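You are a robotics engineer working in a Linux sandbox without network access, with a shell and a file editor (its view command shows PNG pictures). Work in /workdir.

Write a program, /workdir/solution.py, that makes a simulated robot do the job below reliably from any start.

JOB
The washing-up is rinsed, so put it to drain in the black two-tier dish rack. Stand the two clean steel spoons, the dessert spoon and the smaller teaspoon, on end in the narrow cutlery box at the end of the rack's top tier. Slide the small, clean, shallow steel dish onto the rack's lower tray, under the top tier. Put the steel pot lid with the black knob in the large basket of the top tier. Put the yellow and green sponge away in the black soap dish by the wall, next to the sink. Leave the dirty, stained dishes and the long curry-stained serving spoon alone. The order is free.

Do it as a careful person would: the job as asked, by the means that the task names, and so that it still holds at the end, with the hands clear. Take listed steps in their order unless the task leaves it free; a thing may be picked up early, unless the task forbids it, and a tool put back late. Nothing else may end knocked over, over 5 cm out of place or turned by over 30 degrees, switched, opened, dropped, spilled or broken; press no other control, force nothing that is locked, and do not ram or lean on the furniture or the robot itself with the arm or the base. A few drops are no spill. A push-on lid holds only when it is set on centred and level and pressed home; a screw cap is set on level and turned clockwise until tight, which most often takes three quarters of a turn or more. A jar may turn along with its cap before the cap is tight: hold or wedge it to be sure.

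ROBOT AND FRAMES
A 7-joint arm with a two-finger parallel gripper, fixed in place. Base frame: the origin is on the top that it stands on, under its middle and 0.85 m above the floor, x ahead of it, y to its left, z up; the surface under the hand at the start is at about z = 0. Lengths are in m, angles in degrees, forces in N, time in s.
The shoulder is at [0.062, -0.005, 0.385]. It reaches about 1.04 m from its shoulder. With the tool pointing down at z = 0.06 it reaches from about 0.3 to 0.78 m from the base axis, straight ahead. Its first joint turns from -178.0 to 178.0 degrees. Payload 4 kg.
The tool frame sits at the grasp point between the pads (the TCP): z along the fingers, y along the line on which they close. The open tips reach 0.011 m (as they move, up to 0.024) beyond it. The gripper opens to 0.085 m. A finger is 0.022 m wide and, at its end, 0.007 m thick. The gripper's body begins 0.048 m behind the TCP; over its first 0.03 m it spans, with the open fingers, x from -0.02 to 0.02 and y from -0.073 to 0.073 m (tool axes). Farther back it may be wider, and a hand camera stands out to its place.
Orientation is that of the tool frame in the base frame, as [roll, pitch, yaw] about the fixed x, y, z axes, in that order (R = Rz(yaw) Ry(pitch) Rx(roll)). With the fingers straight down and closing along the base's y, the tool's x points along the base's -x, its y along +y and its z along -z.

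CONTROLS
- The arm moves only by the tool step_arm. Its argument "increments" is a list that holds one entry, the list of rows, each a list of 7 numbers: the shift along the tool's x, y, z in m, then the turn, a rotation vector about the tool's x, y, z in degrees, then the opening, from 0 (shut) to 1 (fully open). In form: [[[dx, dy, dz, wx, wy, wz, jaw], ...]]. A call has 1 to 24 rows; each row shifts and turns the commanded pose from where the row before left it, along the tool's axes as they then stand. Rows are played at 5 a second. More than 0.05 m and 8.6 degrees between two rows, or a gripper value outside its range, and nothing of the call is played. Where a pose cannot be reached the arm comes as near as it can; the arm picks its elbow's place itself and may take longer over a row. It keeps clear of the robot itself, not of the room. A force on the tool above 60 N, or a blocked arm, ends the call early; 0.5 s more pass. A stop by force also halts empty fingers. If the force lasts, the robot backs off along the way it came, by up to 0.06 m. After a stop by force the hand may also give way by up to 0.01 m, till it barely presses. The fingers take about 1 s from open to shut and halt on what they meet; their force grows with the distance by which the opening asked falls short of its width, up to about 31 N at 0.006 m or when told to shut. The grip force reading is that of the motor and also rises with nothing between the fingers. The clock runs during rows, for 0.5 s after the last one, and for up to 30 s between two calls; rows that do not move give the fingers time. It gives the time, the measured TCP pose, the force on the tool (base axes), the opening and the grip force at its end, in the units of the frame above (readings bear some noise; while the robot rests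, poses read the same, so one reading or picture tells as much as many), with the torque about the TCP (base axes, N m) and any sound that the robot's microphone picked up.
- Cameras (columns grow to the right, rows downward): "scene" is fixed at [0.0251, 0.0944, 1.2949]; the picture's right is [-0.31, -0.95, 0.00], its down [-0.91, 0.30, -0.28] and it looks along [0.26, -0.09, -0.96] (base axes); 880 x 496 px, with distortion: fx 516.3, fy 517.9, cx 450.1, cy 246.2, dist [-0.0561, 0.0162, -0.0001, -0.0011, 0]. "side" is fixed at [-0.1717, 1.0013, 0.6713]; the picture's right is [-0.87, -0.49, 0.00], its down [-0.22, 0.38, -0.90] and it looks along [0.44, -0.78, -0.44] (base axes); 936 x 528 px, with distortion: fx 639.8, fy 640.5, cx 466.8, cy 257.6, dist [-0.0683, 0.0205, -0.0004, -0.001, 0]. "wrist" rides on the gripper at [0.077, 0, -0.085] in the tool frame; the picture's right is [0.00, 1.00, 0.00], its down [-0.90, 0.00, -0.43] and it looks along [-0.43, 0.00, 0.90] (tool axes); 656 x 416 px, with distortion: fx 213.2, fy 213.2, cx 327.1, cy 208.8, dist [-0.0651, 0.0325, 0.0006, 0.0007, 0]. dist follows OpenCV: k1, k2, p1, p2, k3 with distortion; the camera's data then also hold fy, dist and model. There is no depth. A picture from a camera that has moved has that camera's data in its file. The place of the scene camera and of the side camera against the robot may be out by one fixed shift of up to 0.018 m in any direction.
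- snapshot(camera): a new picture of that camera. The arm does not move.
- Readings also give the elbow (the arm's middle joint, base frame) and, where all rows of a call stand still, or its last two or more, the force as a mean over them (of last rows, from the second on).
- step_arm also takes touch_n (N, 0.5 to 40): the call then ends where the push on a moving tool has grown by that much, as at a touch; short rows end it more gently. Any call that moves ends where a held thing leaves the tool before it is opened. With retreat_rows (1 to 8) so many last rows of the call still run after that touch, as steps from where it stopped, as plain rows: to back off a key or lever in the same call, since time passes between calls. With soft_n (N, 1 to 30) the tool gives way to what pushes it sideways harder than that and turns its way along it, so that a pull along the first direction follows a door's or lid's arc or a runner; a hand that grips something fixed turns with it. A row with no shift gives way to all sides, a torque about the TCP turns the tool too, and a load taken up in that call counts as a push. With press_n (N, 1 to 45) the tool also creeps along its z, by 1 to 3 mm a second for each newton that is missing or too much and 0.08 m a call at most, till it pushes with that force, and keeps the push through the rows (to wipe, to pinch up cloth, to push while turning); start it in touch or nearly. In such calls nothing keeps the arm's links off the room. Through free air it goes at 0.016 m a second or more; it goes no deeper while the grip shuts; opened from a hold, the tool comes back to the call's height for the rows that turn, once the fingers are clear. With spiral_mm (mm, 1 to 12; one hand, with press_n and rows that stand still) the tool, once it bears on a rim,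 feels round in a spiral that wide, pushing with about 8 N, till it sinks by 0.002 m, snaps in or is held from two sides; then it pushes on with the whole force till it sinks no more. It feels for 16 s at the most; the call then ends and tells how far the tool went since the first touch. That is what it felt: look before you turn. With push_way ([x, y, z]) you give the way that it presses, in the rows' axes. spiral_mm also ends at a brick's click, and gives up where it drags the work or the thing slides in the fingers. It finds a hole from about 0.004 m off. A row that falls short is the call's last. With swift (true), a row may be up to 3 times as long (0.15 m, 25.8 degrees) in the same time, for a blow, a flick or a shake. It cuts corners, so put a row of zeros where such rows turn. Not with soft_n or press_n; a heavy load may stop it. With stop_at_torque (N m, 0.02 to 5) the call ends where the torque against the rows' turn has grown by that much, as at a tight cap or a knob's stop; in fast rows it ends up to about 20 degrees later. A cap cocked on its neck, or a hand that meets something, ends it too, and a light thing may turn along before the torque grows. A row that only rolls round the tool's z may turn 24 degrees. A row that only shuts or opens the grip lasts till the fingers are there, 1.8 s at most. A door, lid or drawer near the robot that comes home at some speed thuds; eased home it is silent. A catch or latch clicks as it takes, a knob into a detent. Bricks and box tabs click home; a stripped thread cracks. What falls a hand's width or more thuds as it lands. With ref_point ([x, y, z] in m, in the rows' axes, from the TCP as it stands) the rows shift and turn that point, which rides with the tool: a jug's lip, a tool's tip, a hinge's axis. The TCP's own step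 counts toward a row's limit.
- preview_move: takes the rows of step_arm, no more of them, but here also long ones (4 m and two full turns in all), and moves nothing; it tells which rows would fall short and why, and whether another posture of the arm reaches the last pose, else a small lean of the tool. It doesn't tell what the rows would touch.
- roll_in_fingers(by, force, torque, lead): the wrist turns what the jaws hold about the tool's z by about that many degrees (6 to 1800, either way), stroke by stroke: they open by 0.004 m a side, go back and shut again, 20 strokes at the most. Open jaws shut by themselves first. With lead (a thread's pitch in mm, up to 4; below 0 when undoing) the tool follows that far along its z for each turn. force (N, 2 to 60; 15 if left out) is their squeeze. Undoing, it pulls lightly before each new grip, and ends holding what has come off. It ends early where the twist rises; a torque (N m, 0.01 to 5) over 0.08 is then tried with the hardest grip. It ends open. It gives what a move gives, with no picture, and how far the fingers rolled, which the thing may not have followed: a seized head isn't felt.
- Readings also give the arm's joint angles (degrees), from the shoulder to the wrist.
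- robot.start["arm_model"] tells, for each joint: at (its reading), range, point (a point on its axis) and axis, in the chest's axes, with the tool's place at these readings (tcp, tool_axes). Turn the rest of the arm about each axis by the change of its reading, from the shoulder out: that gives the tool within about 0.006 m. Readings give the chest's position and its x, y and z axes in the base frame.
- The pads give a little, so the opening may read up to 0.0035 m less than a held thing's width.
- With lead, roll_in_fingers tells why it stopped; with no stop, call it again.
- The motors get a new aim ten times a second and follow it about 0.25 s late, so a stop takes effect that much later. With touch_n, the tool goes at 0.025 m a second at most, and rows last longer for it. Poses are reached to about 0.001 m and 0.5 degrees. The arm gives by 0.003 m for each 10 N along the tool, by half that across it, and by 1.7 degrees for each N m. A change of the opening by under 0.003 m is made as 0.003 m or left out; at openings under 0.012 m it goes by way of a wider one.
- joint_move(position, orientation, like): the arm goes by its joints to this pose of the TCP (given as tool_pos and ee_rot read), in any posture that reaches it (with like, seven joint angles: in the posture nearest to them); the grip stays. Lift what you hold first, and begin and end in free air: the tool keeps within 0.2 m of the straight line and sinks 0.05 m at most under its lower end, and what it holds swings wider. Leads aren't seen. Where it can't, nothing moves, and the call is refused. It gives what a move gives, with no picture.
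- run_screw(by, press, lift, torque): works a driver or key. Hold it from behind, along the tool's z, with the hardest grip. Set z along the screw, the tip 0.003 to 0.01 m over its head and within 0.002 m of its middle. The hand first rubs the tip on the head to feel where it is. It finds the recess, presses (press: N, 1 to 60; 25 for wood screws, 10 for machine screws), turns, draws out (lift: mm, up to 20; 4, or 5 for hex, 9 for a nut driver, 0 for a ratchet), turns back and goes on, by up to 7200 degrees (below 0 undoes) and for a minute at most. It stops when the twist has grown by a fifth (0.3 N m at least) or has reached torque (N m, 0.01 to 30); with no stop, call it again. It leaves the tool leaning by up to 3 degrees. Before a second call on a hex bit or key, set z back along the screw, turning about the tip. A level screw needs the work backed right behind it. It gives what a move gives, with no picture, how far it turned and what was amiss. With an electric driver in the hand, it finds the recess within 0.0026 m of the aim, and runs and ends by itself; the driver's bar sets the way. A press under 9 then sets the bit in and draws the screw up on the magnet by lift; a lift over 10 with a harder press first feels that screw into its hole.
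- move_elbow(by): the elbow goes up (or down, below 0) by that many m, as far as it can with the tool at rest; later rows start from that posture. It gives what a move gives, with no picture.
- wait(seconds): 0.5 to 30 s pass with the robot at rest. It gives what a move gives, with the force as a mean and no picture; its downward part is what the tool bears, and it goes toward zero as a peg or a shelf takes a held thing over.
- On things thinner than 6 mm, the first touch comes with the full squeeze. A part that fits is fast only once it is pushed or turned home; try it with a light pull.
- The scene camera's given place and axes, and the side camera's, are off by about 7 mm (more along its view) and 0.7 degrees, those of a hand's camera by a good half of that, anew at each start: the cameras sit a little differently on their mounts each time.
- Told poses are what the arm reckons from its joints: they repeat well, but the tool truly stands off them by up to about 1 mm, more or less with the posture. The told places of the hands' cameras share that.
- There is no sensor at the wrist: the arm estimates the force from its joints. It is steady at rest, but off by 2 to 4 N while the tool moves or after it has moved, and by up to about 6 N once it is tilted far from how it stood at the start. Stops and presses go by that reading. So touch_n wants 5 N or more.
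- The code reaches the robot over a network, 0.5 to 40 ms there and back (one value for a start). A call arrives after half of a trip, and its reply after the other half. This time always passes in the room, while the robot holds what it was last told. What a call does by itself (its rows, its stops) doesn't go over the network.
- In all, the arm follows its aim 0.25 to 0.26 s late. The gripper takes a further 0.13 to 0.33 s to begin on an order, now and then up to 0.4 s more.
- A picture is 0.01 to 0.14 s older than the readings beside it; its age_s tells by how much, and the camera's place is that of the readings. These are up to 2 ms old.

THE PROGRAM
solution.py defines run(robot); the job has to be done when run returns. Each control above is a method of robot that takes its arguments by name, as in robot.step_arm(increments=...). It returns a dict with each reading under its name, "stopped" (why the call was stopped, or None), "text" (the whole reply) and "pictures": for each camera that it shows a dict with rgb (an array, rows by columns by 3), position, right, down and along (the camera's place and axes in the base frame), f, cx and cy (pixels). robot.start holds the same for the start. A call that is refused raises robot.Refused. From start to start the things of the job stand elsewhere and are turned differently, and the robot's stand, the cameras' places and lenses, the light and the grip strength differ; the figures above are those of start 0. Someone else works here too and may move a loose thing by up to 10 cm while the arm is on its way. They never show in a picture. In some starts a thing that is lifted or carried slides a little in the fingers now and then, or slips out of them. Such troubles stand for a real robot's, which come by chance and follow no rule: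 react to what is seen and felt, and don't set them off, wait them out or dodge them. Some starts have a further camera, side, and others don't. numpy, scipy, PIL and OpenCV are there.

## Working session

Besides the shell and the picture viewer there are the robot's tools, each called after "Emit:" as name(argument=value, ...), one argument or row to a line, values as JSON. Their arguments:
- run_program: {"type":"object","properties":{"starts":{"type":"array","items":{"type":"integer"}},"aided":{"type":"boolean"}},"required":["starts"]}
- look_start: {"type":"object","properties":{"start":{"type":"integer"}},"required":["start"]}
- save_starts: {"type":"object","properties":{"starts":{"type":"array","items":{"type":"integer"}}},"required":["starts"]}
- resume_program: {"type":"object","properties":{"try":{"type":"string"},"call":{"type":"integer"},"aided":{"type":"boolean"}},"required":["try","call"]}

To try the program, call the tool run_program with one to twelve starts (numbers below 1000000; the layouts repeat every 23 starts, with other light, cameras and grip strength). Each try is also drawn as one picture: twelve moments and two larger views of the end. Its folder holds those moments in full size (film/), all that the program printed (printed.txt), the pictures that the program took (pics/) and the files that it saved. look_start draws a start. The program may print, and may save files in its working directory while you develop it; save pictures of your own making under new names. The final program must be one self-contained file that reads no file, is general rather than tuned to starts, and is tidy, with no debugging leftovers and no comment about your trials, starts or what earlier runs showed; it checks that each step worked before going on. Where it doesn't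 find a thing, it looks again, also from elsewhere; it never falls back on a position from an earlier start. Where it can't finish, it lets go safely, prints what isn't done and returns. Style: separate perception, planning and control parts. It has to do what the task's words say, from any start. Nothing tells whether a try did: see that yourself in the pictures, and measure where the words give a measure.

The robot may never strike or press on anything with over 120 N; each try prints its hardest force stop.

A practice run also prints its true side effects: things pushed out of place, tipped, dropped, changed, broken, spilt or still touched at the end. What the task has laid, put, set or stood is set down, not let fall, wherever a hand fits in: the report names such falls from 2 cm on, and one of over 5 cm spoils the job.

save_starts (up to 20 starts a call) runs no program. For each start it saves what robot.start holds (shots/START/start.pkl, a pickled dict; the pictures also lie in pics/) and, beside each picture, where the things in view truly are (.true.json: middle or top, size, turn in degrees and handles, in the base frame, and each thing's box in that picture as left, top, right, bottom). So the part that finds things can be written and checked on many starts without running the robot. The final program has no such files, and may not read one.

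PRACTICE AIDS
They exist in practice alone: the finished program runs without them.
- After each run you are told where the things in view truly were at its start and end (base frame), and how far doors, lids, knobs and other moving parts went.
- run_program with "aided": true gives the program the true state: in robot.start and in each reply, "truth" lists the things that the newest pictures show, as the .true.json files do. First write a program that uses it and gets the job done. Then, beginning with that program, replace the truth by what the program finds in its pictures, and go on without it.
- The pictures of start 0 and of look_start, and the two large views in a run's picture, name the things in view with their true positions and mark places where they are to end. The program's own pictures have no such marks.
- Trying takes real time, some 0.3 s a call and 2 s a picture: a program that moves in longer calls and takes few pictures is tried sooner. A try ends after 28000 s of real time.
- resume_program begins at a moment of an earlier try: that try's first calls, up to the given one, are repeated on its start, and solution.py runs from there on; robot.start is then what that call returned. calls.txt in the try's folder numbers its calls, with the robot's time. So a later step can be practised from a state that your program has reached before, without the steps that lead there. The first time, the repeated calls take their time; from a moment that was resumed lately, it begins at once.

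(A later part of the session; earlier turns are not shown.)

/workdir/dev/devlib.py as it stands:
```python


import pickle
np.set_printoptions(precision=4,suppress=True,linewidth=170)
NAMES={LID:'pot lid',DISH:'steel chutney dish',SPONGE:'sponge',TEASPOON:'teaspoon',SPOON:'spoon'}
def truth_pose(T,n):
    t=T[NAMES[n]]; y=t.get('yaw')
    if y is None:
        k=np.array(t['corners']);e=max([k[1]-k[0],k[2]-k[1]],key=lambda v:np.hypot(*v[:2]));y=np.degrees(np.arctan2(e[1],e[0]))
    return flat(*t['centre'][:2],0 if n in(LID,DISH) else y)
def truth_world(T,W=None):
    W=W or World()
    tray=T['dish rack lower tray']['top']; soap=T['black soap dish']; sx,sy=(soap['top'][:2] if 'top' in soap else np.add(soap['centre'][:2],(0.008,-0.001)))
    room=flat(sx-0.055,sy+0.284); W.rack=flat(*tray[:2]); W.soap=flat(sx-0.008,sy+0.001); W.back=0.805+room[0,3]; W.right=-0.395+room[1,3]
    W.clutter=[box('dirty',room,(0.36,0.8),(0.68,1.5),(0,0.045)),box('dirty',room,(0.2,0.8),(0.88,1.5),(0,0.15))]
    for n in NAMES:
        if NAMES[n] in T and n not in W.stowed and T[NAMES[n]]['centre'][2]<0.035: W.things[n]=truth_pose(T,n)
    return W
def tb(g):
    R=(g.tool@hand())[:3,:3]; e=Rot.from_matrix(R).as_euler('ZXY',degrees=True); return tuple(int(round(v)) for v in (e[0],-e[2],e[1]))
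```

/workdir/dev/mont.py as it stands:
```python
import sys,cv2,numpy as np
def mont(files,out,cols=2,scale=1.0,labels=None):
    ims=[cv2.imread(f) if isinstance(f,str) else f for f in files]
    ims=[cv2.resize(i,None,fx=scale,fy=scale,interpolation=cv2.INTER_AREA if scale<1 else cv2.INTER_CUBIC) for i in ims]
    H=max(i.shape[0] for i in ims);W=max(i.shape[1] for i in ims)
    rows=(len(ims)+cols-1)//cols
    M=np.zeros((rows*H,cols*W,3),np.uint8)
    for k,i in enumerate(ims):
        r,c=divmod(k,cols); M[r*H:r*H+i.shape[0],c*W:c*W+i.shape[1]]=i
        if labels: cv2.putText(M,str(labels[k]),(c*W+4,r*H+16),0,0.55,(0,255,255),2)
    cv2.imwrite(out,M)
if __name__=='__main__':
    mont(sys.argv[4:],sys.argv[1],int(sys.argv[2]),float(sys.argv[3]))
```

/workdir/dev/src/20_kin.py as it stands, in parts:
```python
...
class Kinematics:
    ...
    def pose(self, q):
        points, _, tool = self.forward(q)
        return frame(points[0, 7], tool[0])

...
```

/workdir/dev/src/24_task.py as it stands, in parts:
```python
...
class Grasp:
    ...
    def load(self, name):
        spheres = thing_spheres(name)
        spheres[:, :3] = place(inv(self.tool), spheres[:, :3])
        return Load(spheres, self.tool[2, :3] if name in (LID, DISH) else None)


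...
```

Emit:
run_program(
  starts=[3,5],
  aided=true,
)

```text
start 3: the program ran to its end; ended at 311 s after 173 calls; force stops 0; side effects: none; picture: runs/024_start3/film.png
truly, at the start (base frame, m): spoon middle [0.34, 0.257, 0.009], turned 115.0 degrees; dish rack cutlery box top [0.596, 0.039, 0.179], turned 180.0 degrees; teaspoon middle [0.405, 0.576, 0.007], turned -50.0 degrees; steel chutney dish middle [0.223, 0.499, 0.015], turned 28.0 degrees; dish rack lower tray top [0.596, -0.138, 0.033], turned 180.0 degrees; pot lid middle [0.557, 0.323, 0.028], turned -24.0 degrees; dish rack top basket top [0.596, -0.186, 0.179], turned 180.0 degrees; sponge middle [0.556, 0.569, 0.016]; black soap dish top [0.055, -0.284, 0.004], turned 180.0 degrees; canister middle [0.65, 0.43, 0.773], turned -97.0 degrees
truly, at the end (base frame, m): spoon middle [0.404, 0.257, 0.01], turned 103.0 degrees; dish rack cutlery box top [0.596, 0.039, 0.179], turned 180.0 degrees; teaspoon middle [0.405, 0.576, 0.007], turned -50.0 degrees; steel chutney dish middle [0.223, 0.499, 0.015], turned 28.0 degrees; dish rack lower tray top [0.596, -0.138, 0.033], turned 180.0 degrees; pot lid middle [0.557, 0.322, 0.028], turned -34.0 degrees; dish rack top basket top [0.596, -0.186, 0.179], turned 180.0 degrees; sponge middle [0.556, 0.569, 0.016]; black soap dish top [0.055, -0.284, 0.004], turned 180.0 degrees; dal bowl middle [0.433, 0.735, 0.022], turned 180.0 degrees

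start 5: the program ran to its end; ended at 251 s after 142 calls; force stops 0; side effects: none; picture: runs/024_start5/film.png
truly, at the start (base frame, m): spoon middle [0.423, 0.254, 0.009], turned 88.0 degrees; dish rack cutlery box top [0.593, 0.039, 0.179], turned 180.0 degrees; teaspoon middle [0.506, 0.472, 0.007], turned 26.0 degrees; steel chutney dish middle [0.298, 0.511, 0.015], turned 156.0 degrees; dish rack lower tray top [0.593, -0.138, 0.033], turned 180.0 degrees; pot lid middle [0.583, 0.251, 0.028], turned -89.0 degrees; dish rack top basket top [0.593, -0.186, 0.179], turned 180.0 degrees; sponge middle [0.451, 0.595, 0.016]; black soap dish top [0.055, -0.284, 0.004], turned 180.0 degrees; canister middle [0.65, 0.43, 0.773], turned -97.0 degrees
truly, at the end (base frame, m): spoon middle [0.424, 0.154, 0.01], turned 91.0 degrees; dish rack cutlery box top [0.593, 0.039, 0.179], turned 180.0 degrees; teaspoon middle [0.506, 0.472, 0.007], turned 26.0 degrees; steel chutney dish middle [0.298, 0.511, 0.015], turned 156.0 degrees; dish rack lower tray top [0.593, -0.138, 0.033], turned 180.0 degrees; pot lid middle [0.584, 0.252, 0.028], turned -89.0 degrees; dish rack top basket top [0.593, -0.186, 0.179], turned 180.0 degrees; sponge middle [0.451, 0.595, 0.016]; black soap dish top [0.055, -0.284, 0.004], turned 180.0 degrees; dish rack middle [0.593, -0.138, 0.138], turned 180.0 degrees; drying mat middle [0.539, -0.133, 0.002], turned 180.0 degrees
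```

```bash
cd /workdir; cat runs/024_start*/log.txt
```

```text
dessert spoon 0 shut 0.0068 [-12   0  17] 2 t 10.6
     6 t 22.9 z 0.246 w 0.0 d [-85  70 219] grav [ 0.01 -0.    1.  ] tilt 179 stopped in row 6: the held thing left the too
dessert spoon 1 shut 0.0068 [-12   0  16] 177 t 32.4
dessert spoon 2 shut 0.0068 [-12   0  16] 178 t 60.8
     2 t 64.9 z 0.126 w 0.0065 d [-2  0 -1] grav [ 0. -0.  1.] tilt 174 
dessert spoon 3 shut 0.0068 [-13   0  16] 178 t 89.8
dessert spoon 4 shut 0.0068 [-12   0  16] 177 t 118.4
dessert spoon 5 shut 0.0068 [-12   0  16] 177 t 147.0
dessert spoon 6 shut 0.0068 [-12   0  16] 177 t 175.7
dessert spoon 7 shut 0.0068 [-13   0  16] 177 t 204.3
pot lid 0 shut 0.0388 [ 0  0 29] 0 t 234.7
     3 t 240.3 z 0.218 w 0.0384 d [1 0 2] grav [-0. -0.  1.] tilt 0 
pot lid 1 shut 0.038 [ 0 -1 29] 0 t 263.0
pot lid 2 shut 0.038 [ 0  0 29] 0 t 290.0
dessert spoon 0 shut 0.0069 [-12   0  17] 2 t 10.7
     5 t 21.1 z 0.24 w 0.0 d [-10 -11 215] grav [0.05 0.   1.  ] tilt 17 stopped in row 9: the held thing left the too
dessert spoon 1 shut 0.0069 [-13  -1  15] 16 t 30.1
dessert spoon 2 shut 0.0069 [-12  -1  16] 15 t 58.5
dessert spoon 3 shut 0.0069 [-12   0  16] 14 t 87.3
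     0 t 88.9 z 0.096 w 0.0 d [-19  -1  70] grav [-0.   -0.01  1.  ] tilt 1 stopped in row 5: the held thing left the too
dessert spoon 4 shut 0.0063 [-13   0  16] 2 t 96.7
     0 t 98.0 z 0.096 w 0.0 d [-9  1 70] grav [0.   0.01 1.  ] tilt 4 stopped in row 5: the held thing left the too
dessert spoon 5 shut 0.0069 [-12   0  16] 3 t 105.8
dessert spoon 6 shut 0.0063 [-13   0  16] 4 t 134.0
     0 t 135.6 z 0.096 w 0.0 d [-25   0  70] grav [ 0. -0.  1.] tilt 1 stopped in row 5: the held thing left the too
dessert spoon 7 shut 0.0069 [-12   0  16] 6 t 143.6
pot lid 0 shut 0.038 [ 1  0 29] 0 t 174.9
pot lid 1 shut 0.038 [-1  1 29] 0 t 202.3
pot lid 2 shut 0.038 [ 0  0 29] 0 t 229.8
```

```bash
cd /workdir
python - <<'EOF'
import sys,pickle; sys.path.insert(0,'dev')
from mont import mont
S=pickle.load(open('runs/023_start3/shots.pkl','rb'))
print([s['tag'] for s in S][:32]); print({k:v for k,v in S[0]['pic'].items() if k!='rgb'})
mont([s['pic']['rgb'][...,::-1].copy() for s in S[:12]],'/tmp/m.png',3,0.72,[s['tag'] for s in S[:12]])
EOF
```

```text
['rack', 'rack', 'soap', 'soap', 'counter', 'counter', 'counter', 'counter', 'counter', 'counter', 'counter', 'counter', 'hover pot lid', 'at pot lid', 'held pot lid', 'above pot lid', 'down pot lid', 'after pot lid', 'hover steel dish', 'at steel dish', 'held steel dish', 'above steel dish', 'down steel dish', 'after steel dish', 'hover sponge', 'at sponge', 'held sponge', 'above sponge', 'down sponge', 'after sponge', 'hover teaspoon', 'at teaspoon']
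{'position': array([ 0.5992, -0.1596,  0.5994]), 'right': array([-2.4e-03, -1.0e+00,  1.0e-04]), 'down': array([-0.9718,  0.0023,  0.2356]), 'along': array([-2.356e-01,  5.000e-04, -9.718e-01]), 'f': 213.2, 'cx': 327.1, 'cy': 208.8, 'fy': 213.2, 'dist': array([-0.0651,  0.0325,  0.0006,  0.0007,  0.    ]), 'model': 'radial', 'age_s': 0.118}
```

View /tmp/m.png

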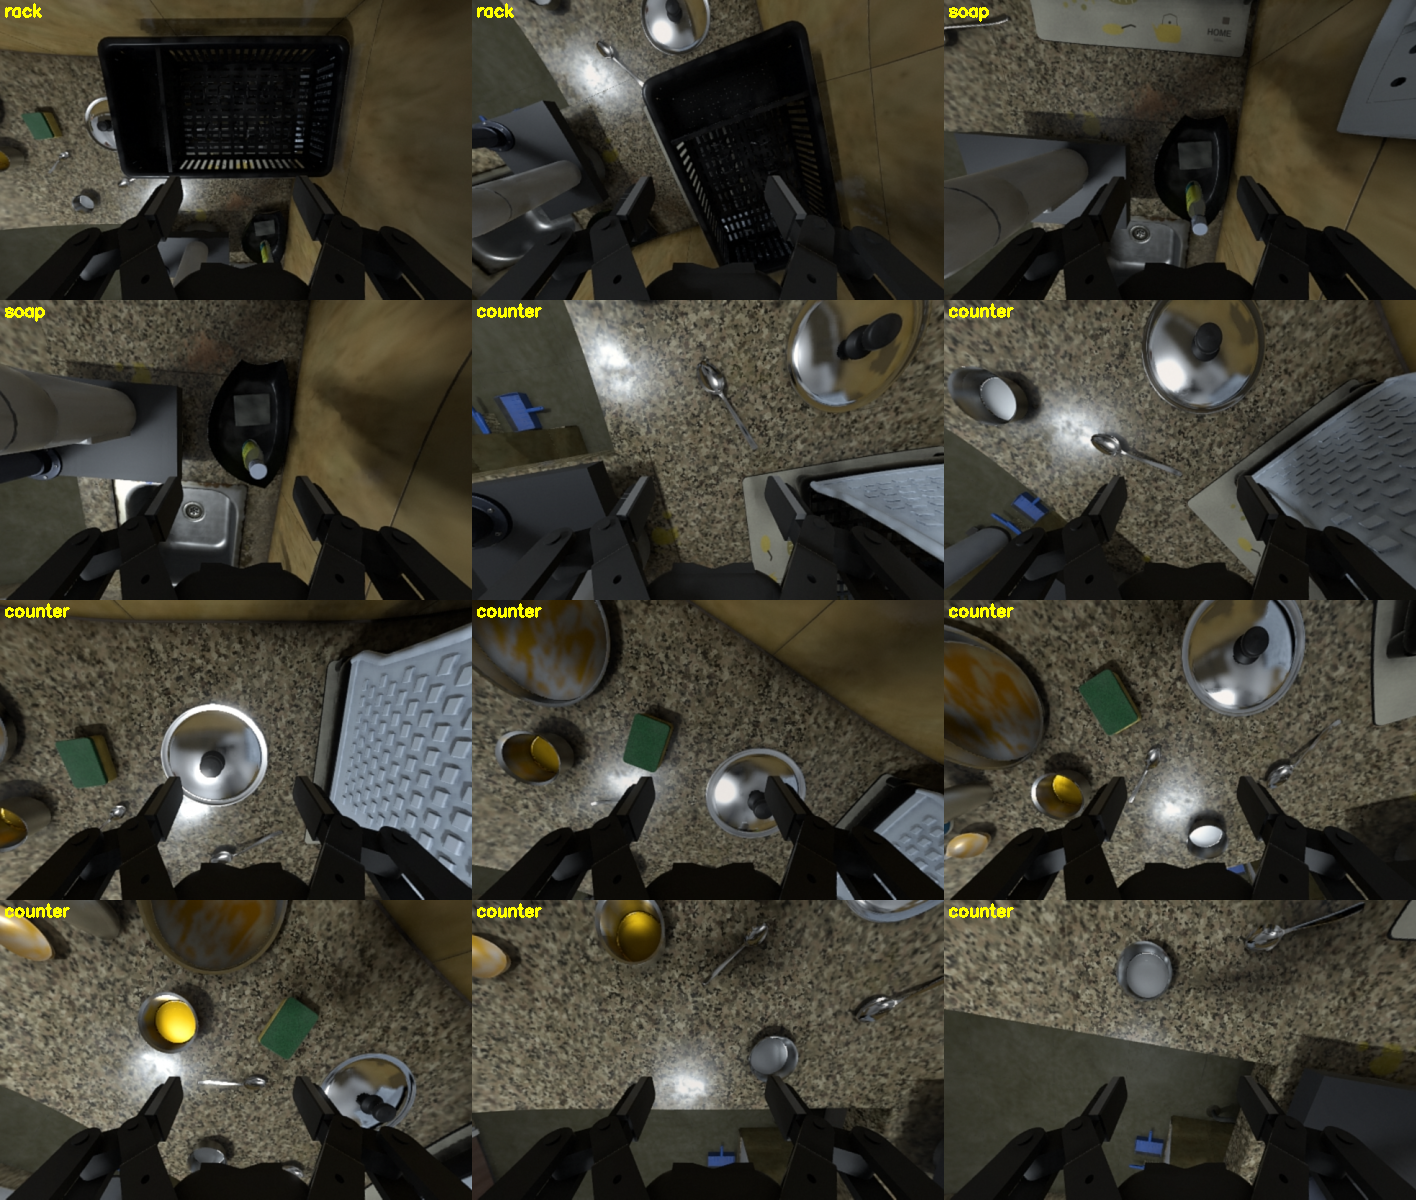

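```bash
cd /workdir; ls dev dev/src; wc -l dev/src/*; cat dev/mk.sh
```

```text
dev:
a1.py
a2.py
base.py
base2.py
brief.py
cal.py
cam.py
devcls.py
devlib.py
e1.py
e10.py
e11.py
e2.py
e3.py
e4.py
e5.py
e6.py
e7.py
e8.py
e9.py
fake.py
fakeall.sh
he0.npy
kin.py
m1.png
m2.png
mk.sh
mont.py
src
summ.py
summ.txt
summ2.py
t.py
t2.py
t3.py
t4.py
t5.py
t6.py
t7.py

dev/src:
00_head.py
20_kin.py
22_plan.py
24_task.py
30_arm.py
   96 dev/src/00_head.py
  139 dev/src/20_kin.py
  162 dev/src/22_plan.py
  326 dev/src/24_task.py
   89 dev/src/30_arm.py
  812 total
#!/bin/bash
cd /workdir; cat dev/src/00_head.py dev/src/2*.py dev/src/30_arm.py dev/devlib.py "$@" > solution.py
```

```bash
cd /workdir; cat dev/src/00_head.py dev/src/20_kin.py
```

```text
"""Puts the rinsed washing-up in the dish rack and the sponge in the soap dish.

Perception finds the furniture and the things with the hand's camera, planning chooses grasps and
collision-free motions, and control carries them out and checks each step.
Lengths are in metres and poses are 4 x 4 matrices in the base frame.
"""
import itertools
from dataclasses import dataclass, field, replace

import cv2
import numpy as np
from scipy import ndimage
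from scipy.optimize import least_squares
from scipy.spatial.transform import Rotation as Rot

# Geometry ---------------------------------------------------------------------------------------

X, Y, Z = np.eye(3)


def unit(v):
    v = np.asarray(v, float)
    return v / np.maximum(np.linalg.norm(v, axis=-1, keepdims=True), 1e-12)


def spin(axis, angle):
    """Rotation matrices about a unit axis by angles in radians (any batch shape)."""
    x, y, z = axis
    k = np.array([[0, -z, y], [z, 0, -x], [-y, x, 0]], float)
    a = np.asarray(angle, float)[..., None, None]
    return np.eye(3) + np.sin(a) * k + (1 - np.cos(a)) * (k @ k)


def frame(position=(0, 0, 0), rotation=np.eye(3)):
    pose = np.eye(4)
    pose[:3, :3], pose[:3, 3] = rotation, position
    return pose


def shift(x=0.0, y=0.0, z=0.0):
    return frame((x, y, z))


def turn(axis, degrees):
    return frame(rotation=spin(axis, np.radians(degrees)))


def flat(x, y, yaw=0.0, z=0.0):
    """The pose of a thing that stands level."""
    return shift(x, y, z) @ turn(Z, yaw)


def yaw_of(pose):
    return np.degrees(np.arctan2(pose[1, 0], pose[0, 0]))


def place(pose, points):
    """Points given in a pose's own axes, in the base frame."""
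    return np.asarray(points, float) @ pose[:3, :3].T + pose[:3, 3]


def hand(heading=0.0, tilt=0.0, bank=0.0):
    """The tool's orientation, in degrees. The camera looks toward the heading. A positive tilt swings
    the fingers from straight down toward the heading (camera below), a positive bank to its left."""
    return turn(Z, heading) @ turn(X, bank) @ turn(Y, -tilt) @ np.diag([-1.0, 1.0, -1.0, 1.0])


def between(a, b, step=0.01, degrees=3.0):
    """Evenly spaced poses on the straight way from a to b, without a."""
    move, twist = b[:3, 3] - a[:3, 3], Rot.from_matrix(a[:3, :3].T @ b[:3, :3]).as_rotvec()
    count = int(np.ceil(max(np.linalg.norm(move) / step, np.degrees(np.linalg.norm(twist)) / degrees, 1)))
    return [frame(a[:3, 3] + t * move, a[:3, :3] @ Rot.from_rotvec(t * twist).as_matrix())
            for t in np.arange(1, count + 1) / count]


def raised(pose, by):
    return shift(z=by) @ pose


inv = np.linalg.inv


# What the things look like ------------------------------------------------------------------------

LID, DISH, SPONGE, TEASPOON, SPOON = "pot lid", "steel dish", "sponge", "teaspoon", "dessert spoon"
LID_RADIUS, LID_HEIGHT, KNOB_RADIUS, KNOB_LEVEL = 0.105, 0.056, 0.018, 0.049
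DISH_RADIUS, DISH_HEIGHT = 0.046, 0.03
SPONGE_SIZE = (0.09, 0.06, 0.032)
SPOON_LENGTH = {TEASPOON: 0.14, SPOON: 0.189}
# Stations along a spoon from the handle's end to the bowl's tip: place, half width and height, in lengths.
SPOON_SHAPE = np.array([[-0.5, 0.022, 0.008], [-0.42, 0.03, 0.008], [-0.3, 0.027, 0.016], [-0.13, 0.021, 0.048],
                        [0.0, 0.017, 0.069], [0.13, 0.016, 0.09], [0.18, 0.03, 0.08], [0.22, 0.078, 0.072],
                        [0.3, 0.103, 0.068], [0.38, 0.094, 0.068], [0.45, 0.062, 0.07], [0.5, 0.012, 0.073]])
# The rack, in its own frame: x from its open front to its back, y toward the cutlery box.
RACK_HALF, RACK_TOP, TIER_FLOOR, TRAY_FLOOR, RIB_TOP = (0.146, 0.243), 0.273, 0.179, 0.033, 0.217
DIVIDER, DIVIDER_TOP, BOX_END, BASKET_MIDDLE = 0.13, 0.2704, 0.229, -0.048


# Planning: the arm and the room -------------------------------------------------------------------

FULL_OPENING = 0.085
CAMERA_SPOT = np.array([0.077, 0, -0.085])


class Kinematics:
    """Forward and inverse kinematics from the robot's own arm model. Joint angles are in radians."""

    def __init__(self, start):
        model, chest = start["arm_model"], np.array(start["chest position"], float)
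        points, axes = np.array(model["point"]) + chest, unit(model["axis"])
        tcp, tool = np.array(model["tcp"]) + chest, np.array(model["tool_axes"]).T
        for j in range(6, -1, -1):
            back = spin(axes[j], -np.radians(model["at"][j]))
            points[j + 1:] = (points[j + 1:] - points[j]) @ back.T + points[j]
            axes[j + 1:] = axes[j + 1:] @ back.T
            tcp, tool = back @ (tcp - points[j]) + points[j], back @ tool
        self.axes, self.tool = np.round(axes), np.round(tool)
        self.points = np.vstack([points, tcp])
        self.limits = np.radians(model["range"])
        self.shoulder = np.array([points[0, 0], points[0, 1], points[1, 2]])
        self.upper, self.fore = points[3, 2] - points[1, 2], points[5, 2] - points[3, 2]
        self.wrist = tcp[2] - points[5, 2]

    def forward(self, q):
        """Joint points followed by the TCP (n, 8, 3), joint axes (n, 7, 3) and tool rotations (n, 3, 3)."""
        q = np.atleast_2d(q)
        link = np.broadcast_to(np.eye(3), (len(q), 3, 3))
        points, axes = [np.broadcast_to(self.points[0], (len(q), 3))], []
        for j in range(7):
            axes.append(link @ self.axes[j])
            link = link @ spin(self.axes[j], q[:, j])
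            points.append(points[-1] + link @ (self.points[j + 1] - self.points[j]))
        return np.stack(points, 1), np.stack(axes, 1), link @ self.tool

    def pose(self, q):
        points, _, tool = self.forward(q)
        return frame(points[0, 7], tool[0])

    def follow(self, q, pose, steps=2):
        """The postures that the least joint motion leads to from q, and how far each misses the pose."""
        q = np.array(np.atleast_2d(q), float)
        for step in range(steps + 1):
            points, axes, tool = self.forward(q)
            twist = Rot.from_matrix(pose[:3, :3] @ tool.transpose(0, 2, 1)).as_rotvec()
            error = np.hstack([pose[:3, 3] - points[:, 7], 0.3 * twist])
            if step < steps:
                jac = np.concatenate([np.cross(axes, points[:, 7:] - points[:, :7]), 0.3 * axes], 2)
                gram = jac.transpose(0, 2, 1) @ jac + 1e-5 * np.eye(6)
                q += (jac @ np.linalg.solve(gram, error[..., None]))[..., 0]
        return q, np.linalg.norm(error, axis=1)

    def slack(self, q):
        """The distance to the nearest joint limit."""
        return np.minimum(q - self.limits[:, 0], self.limits[:, 1] - q).min(-1)

    def postures(self, pose):
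        """Postures that reach a pose, for a range of elbow swivels and both ways of bending the wrist."""
        reach = pose[:3, 3] - self.wrist * pose[:3, 2] - self.shoulder
        span = np.linalg.norm(reach)
        bend = (span ** 2 - self.upper ** 2 - self.fore ** 2) / (2 * self.upper * self.fore)
        if abs(bend) >= 1:
            return np.zeros((0, 7))
        along, line = (span ** 2 + self.upper ** 2 - self.fore ** 2) / (2 * span), reach / span
        aside = spin(line, np.radians(np.arange(-60, 61, 10))) @ unit(Z - line[2] * line)
        elbow = along * line + np.sqrt(self.upper ** 2 - along ** 2) * aside
        q = np.zeros((len(elbow), 7))
        ahead = np.where(elbow[:, :2] @ line[:2] < 0, -1, 1)
        q[:, 0] = np.arctan2(ahead * elbow[:, 1], ahead * elbow[:, 0])
        q[:, 1] = ahead * np.arccos(np.clip(elbow[:, 2] / self.upper, -1, 1))
        link = spin(self.axes[0], q[:, 0]) @ spin(self.axes[1], q[:, 1])
        fore = np.einsum("nji,nj->ni", link, reach - elbow)
        q[:, 2], q[:, 3] = -np.arctan2(fore[:, 1], fore[:, 0]), np.arccos(bend)
        link = link @ spin(self.axes[2], q[:, 2]) @ spin(self.axes[3], q[:, 3])
        rest = link.transpose(0, 2, 1) @ pose[:3, :3] @ self.tool.T
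        q[:, 4] = -np.arctan2(rest[:, 1, 2], rest[:, 0, 2])
        q[:, 5] = np.arccos(np.clip(rest[:, 2, 2], -1, 1))
        q[:, 6] = -np.arctan2(rest[:, 2, 1], -rest[:, 2, 0])
        flipped = q.copy()
        flipped[:, 4:] = q[:, 4:] * [1, -1, 1] - np.pi * np.sign(q[:, 4:]) * [1, 0, 1]
        q, miss = self.follow(np.vstack([q, flipped]), pose, steps=3)
        return q[(miss < 0.001) & (self.slack(q) > 0)]


def fingertip(opening):
    """How far the fingertips reach beyond the TCP."""
    return np.interp(opening, [0, 0.026, 0.045, 0.065, 0.085], [0.024, 0.0238, 0.0215, 0.0175, 0.011])


def hand_spheres(opening):
    """Spheres (x, y, z, radius) in the tool frame: those that fill the pads, and the rest of the hand."""
    tip, half = fingertip(opening), opening / 2
    pads = [(x, side * (half + 0.0035), tip - back, 0.0035)
            for x in (-0.0078, 0.0078) for side in (-1, 1) for back in (0.003, 0.017, 0.031)]
    knuckle, hinge = np.array([half + 0.014, tip - 0.047]), np.array([0.051 + opening / 8, -0.068])
    body = [(x, side * y, z, 0.012) for x in (-0.008, 0.008) for side in (-1, 1)
            for y, z in np.linspace(knuckle, hinge, 4)]
    body += [(0, y, -0.078, 0.02) for y in (-0.025, 0, 0.025)]
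    body += [(0.026 * np.cos(a), 0.026 * np.sin(a), -0.099, 0.013) for a in np.arange(8) * np.pi / 4]
    body += [(0, 0, z, 0.04) for z in np.arange(-0.125, -0.26, -0.025)]
    body += [(-0.048, y, z, 0.012) for y in (-0.007, 0.007) for z in (-0.093, -0.105, -0.118)]
    body += [(0.083, 0, -0.098, 0.02), (0.053, 0, -0.11, 0.012)]
    body += [(0.062, y, -0.153, 0.019) for y in (-0.031, -0.01, 0.01, 0.031)]
    return np.array(pads), np.array(body)


@dataclass
class Solid:
    """An upright box with rounded corners: its footprint is half +- (x, y), widened by a radius."""
    name: str
    pose: np.ndarray
    half: tuple
    bottom: float
    top: float
    radius: float = 0.0


def box(name, pose, xs, ys, zs):
    centre = pose @ shift(np.mean(xs), np.mean(ys))
    return Solid(name, centre, (np.ptp(xs) / 2, np.ptp(ys) / 2), min(zs), max(zs))


def drum(name, centre, radius, bottom, top):
    return Solid(name, flat(*centre[:2]), (0, 0), bottom, top, radius)


def distance(solids, points):
    """Signed distances (solid, point) from points to solids."""
    rows = np.array([[*s.pose[:2, 3], *s.pose[:2, 0], *s.half, s.bottom, s.top, s.radius] for s in solids])
    cx, cy, cos, sin, half_x, half_y, bottom, top, radius = rows.T[:, :, None].astype(np.float32)
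    x, y, z = np.asarray(points, np.float32).reshape(-1, 3).T
    u = np.abs((x - cx) * cos + (y - cy) * sin) - half_x
    v = np.abs((y - cy) * cos - (x - cx) * sin) - half_y
    side = np.hypot(np.maximum(u, 0), np.maximum(v, 0)) + np.minimum(np.maximum(u, v), 0) - radius
    height = np.maximum(bottom - z, z - top)
    return np.hypot(np.maximum(side, 0), np.maximum(height, 0)) + np.minimum(np.maximum(side, height), 0)
```

```bash
cd /workdir; cat dev/src/22_plan.py dev/src/30_arm.py
```

```text
@dataclass
class Load:
    """What the hand carries: spheres in the tool frame, and a tool-frame direction that is to stay
    within some degrees of upward."""
    spheres: np.ndarray = field(default_factory=lambda: np.zeros((0, 4)))
    up: np.ndarray = None
    lean: float = 35.0


class Planner:
    """Checks postures against the solids of the room, and finds ways between them."""
    LIMIT_SLACK = np.radians(3)
    ARM_MARGIN = 0.015
    FREE_MARGIN = 0.025
    WEIGHTS = np.array([1, 1, 0.8, 0.8, 0.5, 0.5, 0.3])
    OWN_PARTS = [box("plate", np.eye(4), (-0.11, 0.135), (-0.15, 0.225), (0, 0.1)),
                 drum("pole", (-0.05, 0.165), 0.05, 0, 1.5)]
    COLUMN = drum("column", (0.06, 0), 0.07, 0, 0.45)

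    def __init__(self, kinematics):
        self.kin = kinematics
        self.solids = []

    def spheres_gap(self, centres, radii, solids):
        """The least gap between each set of spheres (n, k, 3) and the solids."""
        low, high = centres.min((0, 1)), centres.max((0, 1))
        reach = distance(solids, (low + high) / 2)[:, 0] - np.linalg.norm(high - low) / 2 - radii.max()
        near = [solid for solid, gap in zip(solids, reach) if gap < 0.08]
        if not near:
            return np.full(len(centres), 0.08)
        gaps = distance(near, centres).min(0).reshape(centres.shape[:2]) - radii
        return np.minimum(gaps.min(1), 0.08)

    def hand_gap(self, poses, spheres, skip=()):
        """The gap between spheres that ride on the tool and the room, at each pose."""
        if not len(spheres):
            return np.full(len(poses), 0.08)
        poses = np.asarray(poses)
        centres = spheres[:, :3] @ poses[:, :3, :3].transpose(0, 2, 1) + poses[:, None, :3, 3]
        solids = [s for s in self.solids if s.name not in skip] + self.OWN_PARTS + [self.COLUMN]
        return self.spheres_gap(centres, spheres[:, 3], solids)

    def arm_gap(self, q):
        """The gap between the arm's links and the room, less the margin that they must keep."""
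        points = self.kin.forward(q)[0]
        shoulder, elbow, wrist = points[:, 1:2], points[:, 3:4], points[:, 5:6]
        t = np.linspace(0.2, 1, 6)[:, None]
        centres = np.concatenate([shoulder + t * (elbow - shoulder), elbow + t * (wrist - elbow)], 1)
        radii = np.array([0.055] * 5 + [0.075] + [0.055] * 5 + [0.058])
        return self.spheres_gap(centres, radii, self.solids + self.OWN_PARTS) - self.ARM_MARGIN

    def freedom(self, q, opening, load):
        """Positive for postures that are fit for travel: clear of everything, with the load upright."""
        points, _, tool = self.kin.forward(q)
        poses = np.concatenate([tool, points[:, 7, :, None]], 2)
        spheres = np.vstack([*hand_spheres(opening), load.spheres])
        gap = np.minimum(self.arm_gap(q), self.hand_gap(poses, spheres) - self.FREE_MARGIN)
        if load.up is not None:
            gap = np.minimum(gap, 0.2 * ((tool @ load.up)[:, 2] - np.cos(np.radians(load.lean))))
        return gap

    def straight(self, q, poses):
        """Follows straight tool moves through the poses from each posture in q. Returns the postures
        that manage it within the limits and clear of the room, and those in which they end."""
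        first, last = np.atleast_2d(q), np.atleast_2d(q)
        for a, b in zip(poses, poses[1:]):
            for pose in between(a, b, step=0.025, degrees=6):
                if not len(first):
                    return first, last
                moved, miss = self.kin.follow(last, pose)
                good = ((miss < 0.002) & (self.kin.slack(moved) > self.LIMIT_SLACK)
                        & (np.abs(moved - last).max(1) < 0.45) & (self.arm_gap(moved) > 0))
                first, last = first[good], moved[good]
        return first, last

    def effort(self, start, q):
        """The cost of going to postures q: joint travel, and more for cramped or swivelled postures."""
        cramp = np.maximum(0.3 - self.kin.slack(q), 0) + np.maximum(0.3 - np.abs(q[:, 5]), 0)
        return 0.5 * np.abs(q - start) @ self.WEIGHTS + 5 * cramp + 1.5 * np.abs(q[:, 2])

    def entries(self, start, poses):
        """Postures at the first pose from which the tool can go straight through the rest, easiest first."""
        q = self.kin.postures(poses[0])
        if len(q):
            q = q[(self.kin.slack(q) > self.LIMIT_SLACK) & (self.arm_gap(q) > 0)]
        first, last = self.straight(q, poses)
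        order = np.argsort(self.effort(start, first))
        return first[order], last[order]

    def route(self, start, goal, opening, load, seed=0):
        """Postures to pass on a free way from start to goal, straight in joint space; None if there is none."""
        rng = np.random.default_rng(seed)
        ends = np.array([start, goal])
        gap_at_ends = self.freedom(ends, opening, load) - 0.002

        def advance(a, b):
            """Whether the way from a to b is free, and the farthest posture on it that is well clear."""
            q = np.linspace(a, b, int(np.abs(b - a).max() / 0.035) + 2)
            from_ends = np.abs(q[:, None] - ends).max(2)
            need = np.minimum((gap_at_ends + 0.04 * np.maximum(from_ends - 0.2, 0)).min(1), 0)
            for first in range(0, len(q), 16):
                bad = np.flatnonzero(self.freedom(q[first:first + 16], opening, load) < need[first:first + 16])
                if len(bad):
                    return False, q[max(first + bad[0] - 2, 0)]
            return True, b

        def grow():
            """Grows a tree from each end toward random stopovers until the trees meet."""
            trees = [[[start]], [[goal]]]
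            for count in range(400):
                target = self.stopover(start, goal, rng)
                for turn_of_tree in (0, 1):
                    tree = trees[(count + turn_of_tree) % 2]
                    branch = min(tree, key=lambda way: np.linalg.norm((way[-1] - target) * self.WEIGHTS))
                    arrived, target = advance(branch[-1], target)
                    if np.abs(target - branch[-1]).max() > 0.02 or arrived:
                        tree.append(branch + [target])
                    elif not turn_of_tree:
                        break
                    if arrived and turn_of_tree:
                        return trees[0][-1] + trees[1][-1][-2::-1]
            return None

        def shorten(way):
            for _ in range(25):
                i = rng.integers(1, len(way) - 1)
                middle = way[i] + rng.uniform(0.2, 0.7) * ((way[i - 1] + way[i + 1]) / 2 - way[i])
                if len(way) > 3 and advance(way[i - 1], way[i + 1])[0]:
                    del way[i]
                elif advance(way[i - 1], middle)[0] and advance(way[i + 1], middle)[0]:
                    way[i] = middle
            return way

        if advance(start, goal)[0]:
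            return [goal]
        first = grow()
        if first is None:
            return None
        ways = [shorten(way) for way in (first, grow(), grow()) if way]
        return min(ways, key=lambda way: np.abs(np.diff(way, axis=0) * self.WEIGHTS).sum() + 0.3 * len(way))[1:]

    def stopover(self, start, goal, rng):
        """A random posture above one of the ends or between them, with the tool raised and drawn in."""
        t = np.clip(rng.uniform(-0.5, 1.5), 0, 1)
        q = start + t * (goal - start)
        pose = self.kin.pose(q)
        outward = spin(Z, rng.normal(0, 0.35)) @ unit((pose[:3, 3] - self.kin.shoulder) * [1, 1, 0])
        spot = self.kin.shoulder * [1, 1, 0] + rng.uniform(0.28, 0.55) * outward + rng.uniform(0.2, 0.52) * Z
        part = min(rng.uniform(0.2, 1.4), 1)
        aim = frame(pose[:3, 3] + part * (spot - pose[:3, 3] + rng.normal(0, 0.04, 3)), pose[:3, :3])
        if 0 < t < 1 and rng.random() < 0.6:
            side = self.kin.pose(start if rng.random() < 0.5 else goal)[:3, :3]
            twist = Rot.from_matrix(pose[:3, :3] @ side.T).as_quat()
            aim[:3, :3] = Rot.from_quat(twist * [0, 0, 1, 1] + [0, 0, 0, 1e-9]).as_matrix() @ side
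        elif rng.random() < 0.6:
            downward = part * rng.random() * np.cross(pose[:3, 2], -Z) + part * rng.normal(0, 0.4) * Z
            aim[:3, :3] = Rot.from_rotvec(downward).as_matrix() @ pose[:3, :3]
        for pose in between(pose, aim, step=0.07, degrees=15):
            q = self.kin.follow(q, pose, steps=1)[0]
        return np.clip(q[0], self.kin.limits[:, 0] + self.LIMIT_SLACK, self.kin.limits[:, 1] - self.LIMIT_SLACK)


# Control: the arm ---------------------------------------------------------------------------------

class Trouble(Exception):
    """A step did not go as planned."""


class Arm:
    """Moves the robot and keeps track of its readings and of the pose that it was told to hold."""

    def __init__(self, robot, planner):
        self.robot, self.planner = robot, planner
        self.opening = FULL_OPENING
        self.load = Load()
        self.note(robot.start)
        self.aim = self.pose

    def note(self, reply):
        self.pose = frame(reply["tool_pos"], Rot.from_euler("xyz", reply["ee_rot"], degrees=True).as_matrix())
        self.joints = np.radians(reply["joint angles"])
        self.width = reply["grip_width"]
        self.force = np.array(reply["wrist_force"], float)
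        self.stopped = reply["stopped"]
        self.reply = reply

    def play(self, rows, **options):
        rows = [[*map(float, row), float(np.clip(self.opening / FULL_OPENING, 0, 1))] for row in rows]
        self.note(self.robot.step_arm(increments=[rows], **options))

    def glide(self, *poses, step=0.025, degrees=5.0, touch=None):
        """Moves straight through the poses. Returns False if a touch or anything else ended it early."""
        way = [self.aim]
        for pose in poses:
            way += between(way[-1], pose, step, degrees)
        steps = [inv(a) @ b for a, b in zip(way, way[1:])]
        rows = [[*s[:3, 3], *Rot.from_matrix(s[:3, :3]).as_rotvec(degrees=True)] for s in steps]
        for first in range(0, len(rows), 24):
            self.play(rows[first:first + 24], **({"touch_n": touch} if touch else {}))
            if self.stopped:
                self.aim = self.pose
                return False
        self.aim = way[-1]
        return True

    def set_opening(self, opening, rows=1):
        self.opening = opening
        self.play([[0] * 6] * rows)
        if self.stopped:
            self.aim = self.pose

    def travel(self, goals):
        """Goes through free air to one of some postures, with the load as near upright as can be."""
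        for seed, lean in enumerate((35, 60, 180, 180)):
            for goal in goals:
                way = self.planner.route(self.joints, goal, self.width, replace(self.load, lean=lean), seed)
                if way is None:
                    continue
                try:
                    for q in way:
                        self.swing(q)
                    return
                except self.robot.Refused as refusal:
                    print("REFUSED", refusal, np.degrees(self.joints).round(), np.degrees(q).round())
                    continue
        raise Trouble("no free way was found")

    def swing(self, q):
        """Goes straight in joint space, in parts short enough for the tool not to stray or sink."""
        kin = self.planner.kin
        tcp = kin.forward(np.linspace(self.joints, q, 11))[0][:, 7]
        stray = np.linalg.norm(tcp - np.linspace(tcp[0], tcp[-1], 11), axis=1).max()
        if stray > 0.1 or tcp[:, 2].min() < min(tcp[0, 2], tcp[-1, 2]) - 0.03:
            self.swing((self.joints + q) / 2)
        pose = kin.pose(q)
        self.note(self.robot.joint_move(
            position=pose[:3, 3].tolist(), like=np.degrees(q).tolist(),
            orientation=Rot.from_matrix(pose[:3, :3]).as_euler("xyz", degrees=True).tolist()))
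        self.aim = self.pose if self.stopped else pose
        if self.stopped:
            raise Trouble(self.stopped)

    def reach(self, *poses):
        """Travels to the first pose, in a posture from which the tool can go straight through the rest."""
        postures, _ = self.planner.entries(self.joints, poses)
        if not len(postures):
            raise Trouble("a pose is out of reach")
        other_wrist = postures[np.abs(postures - postures[0]).max(1) > 2]
        self.travel([postures[0], *other_wrist[:1]])
```

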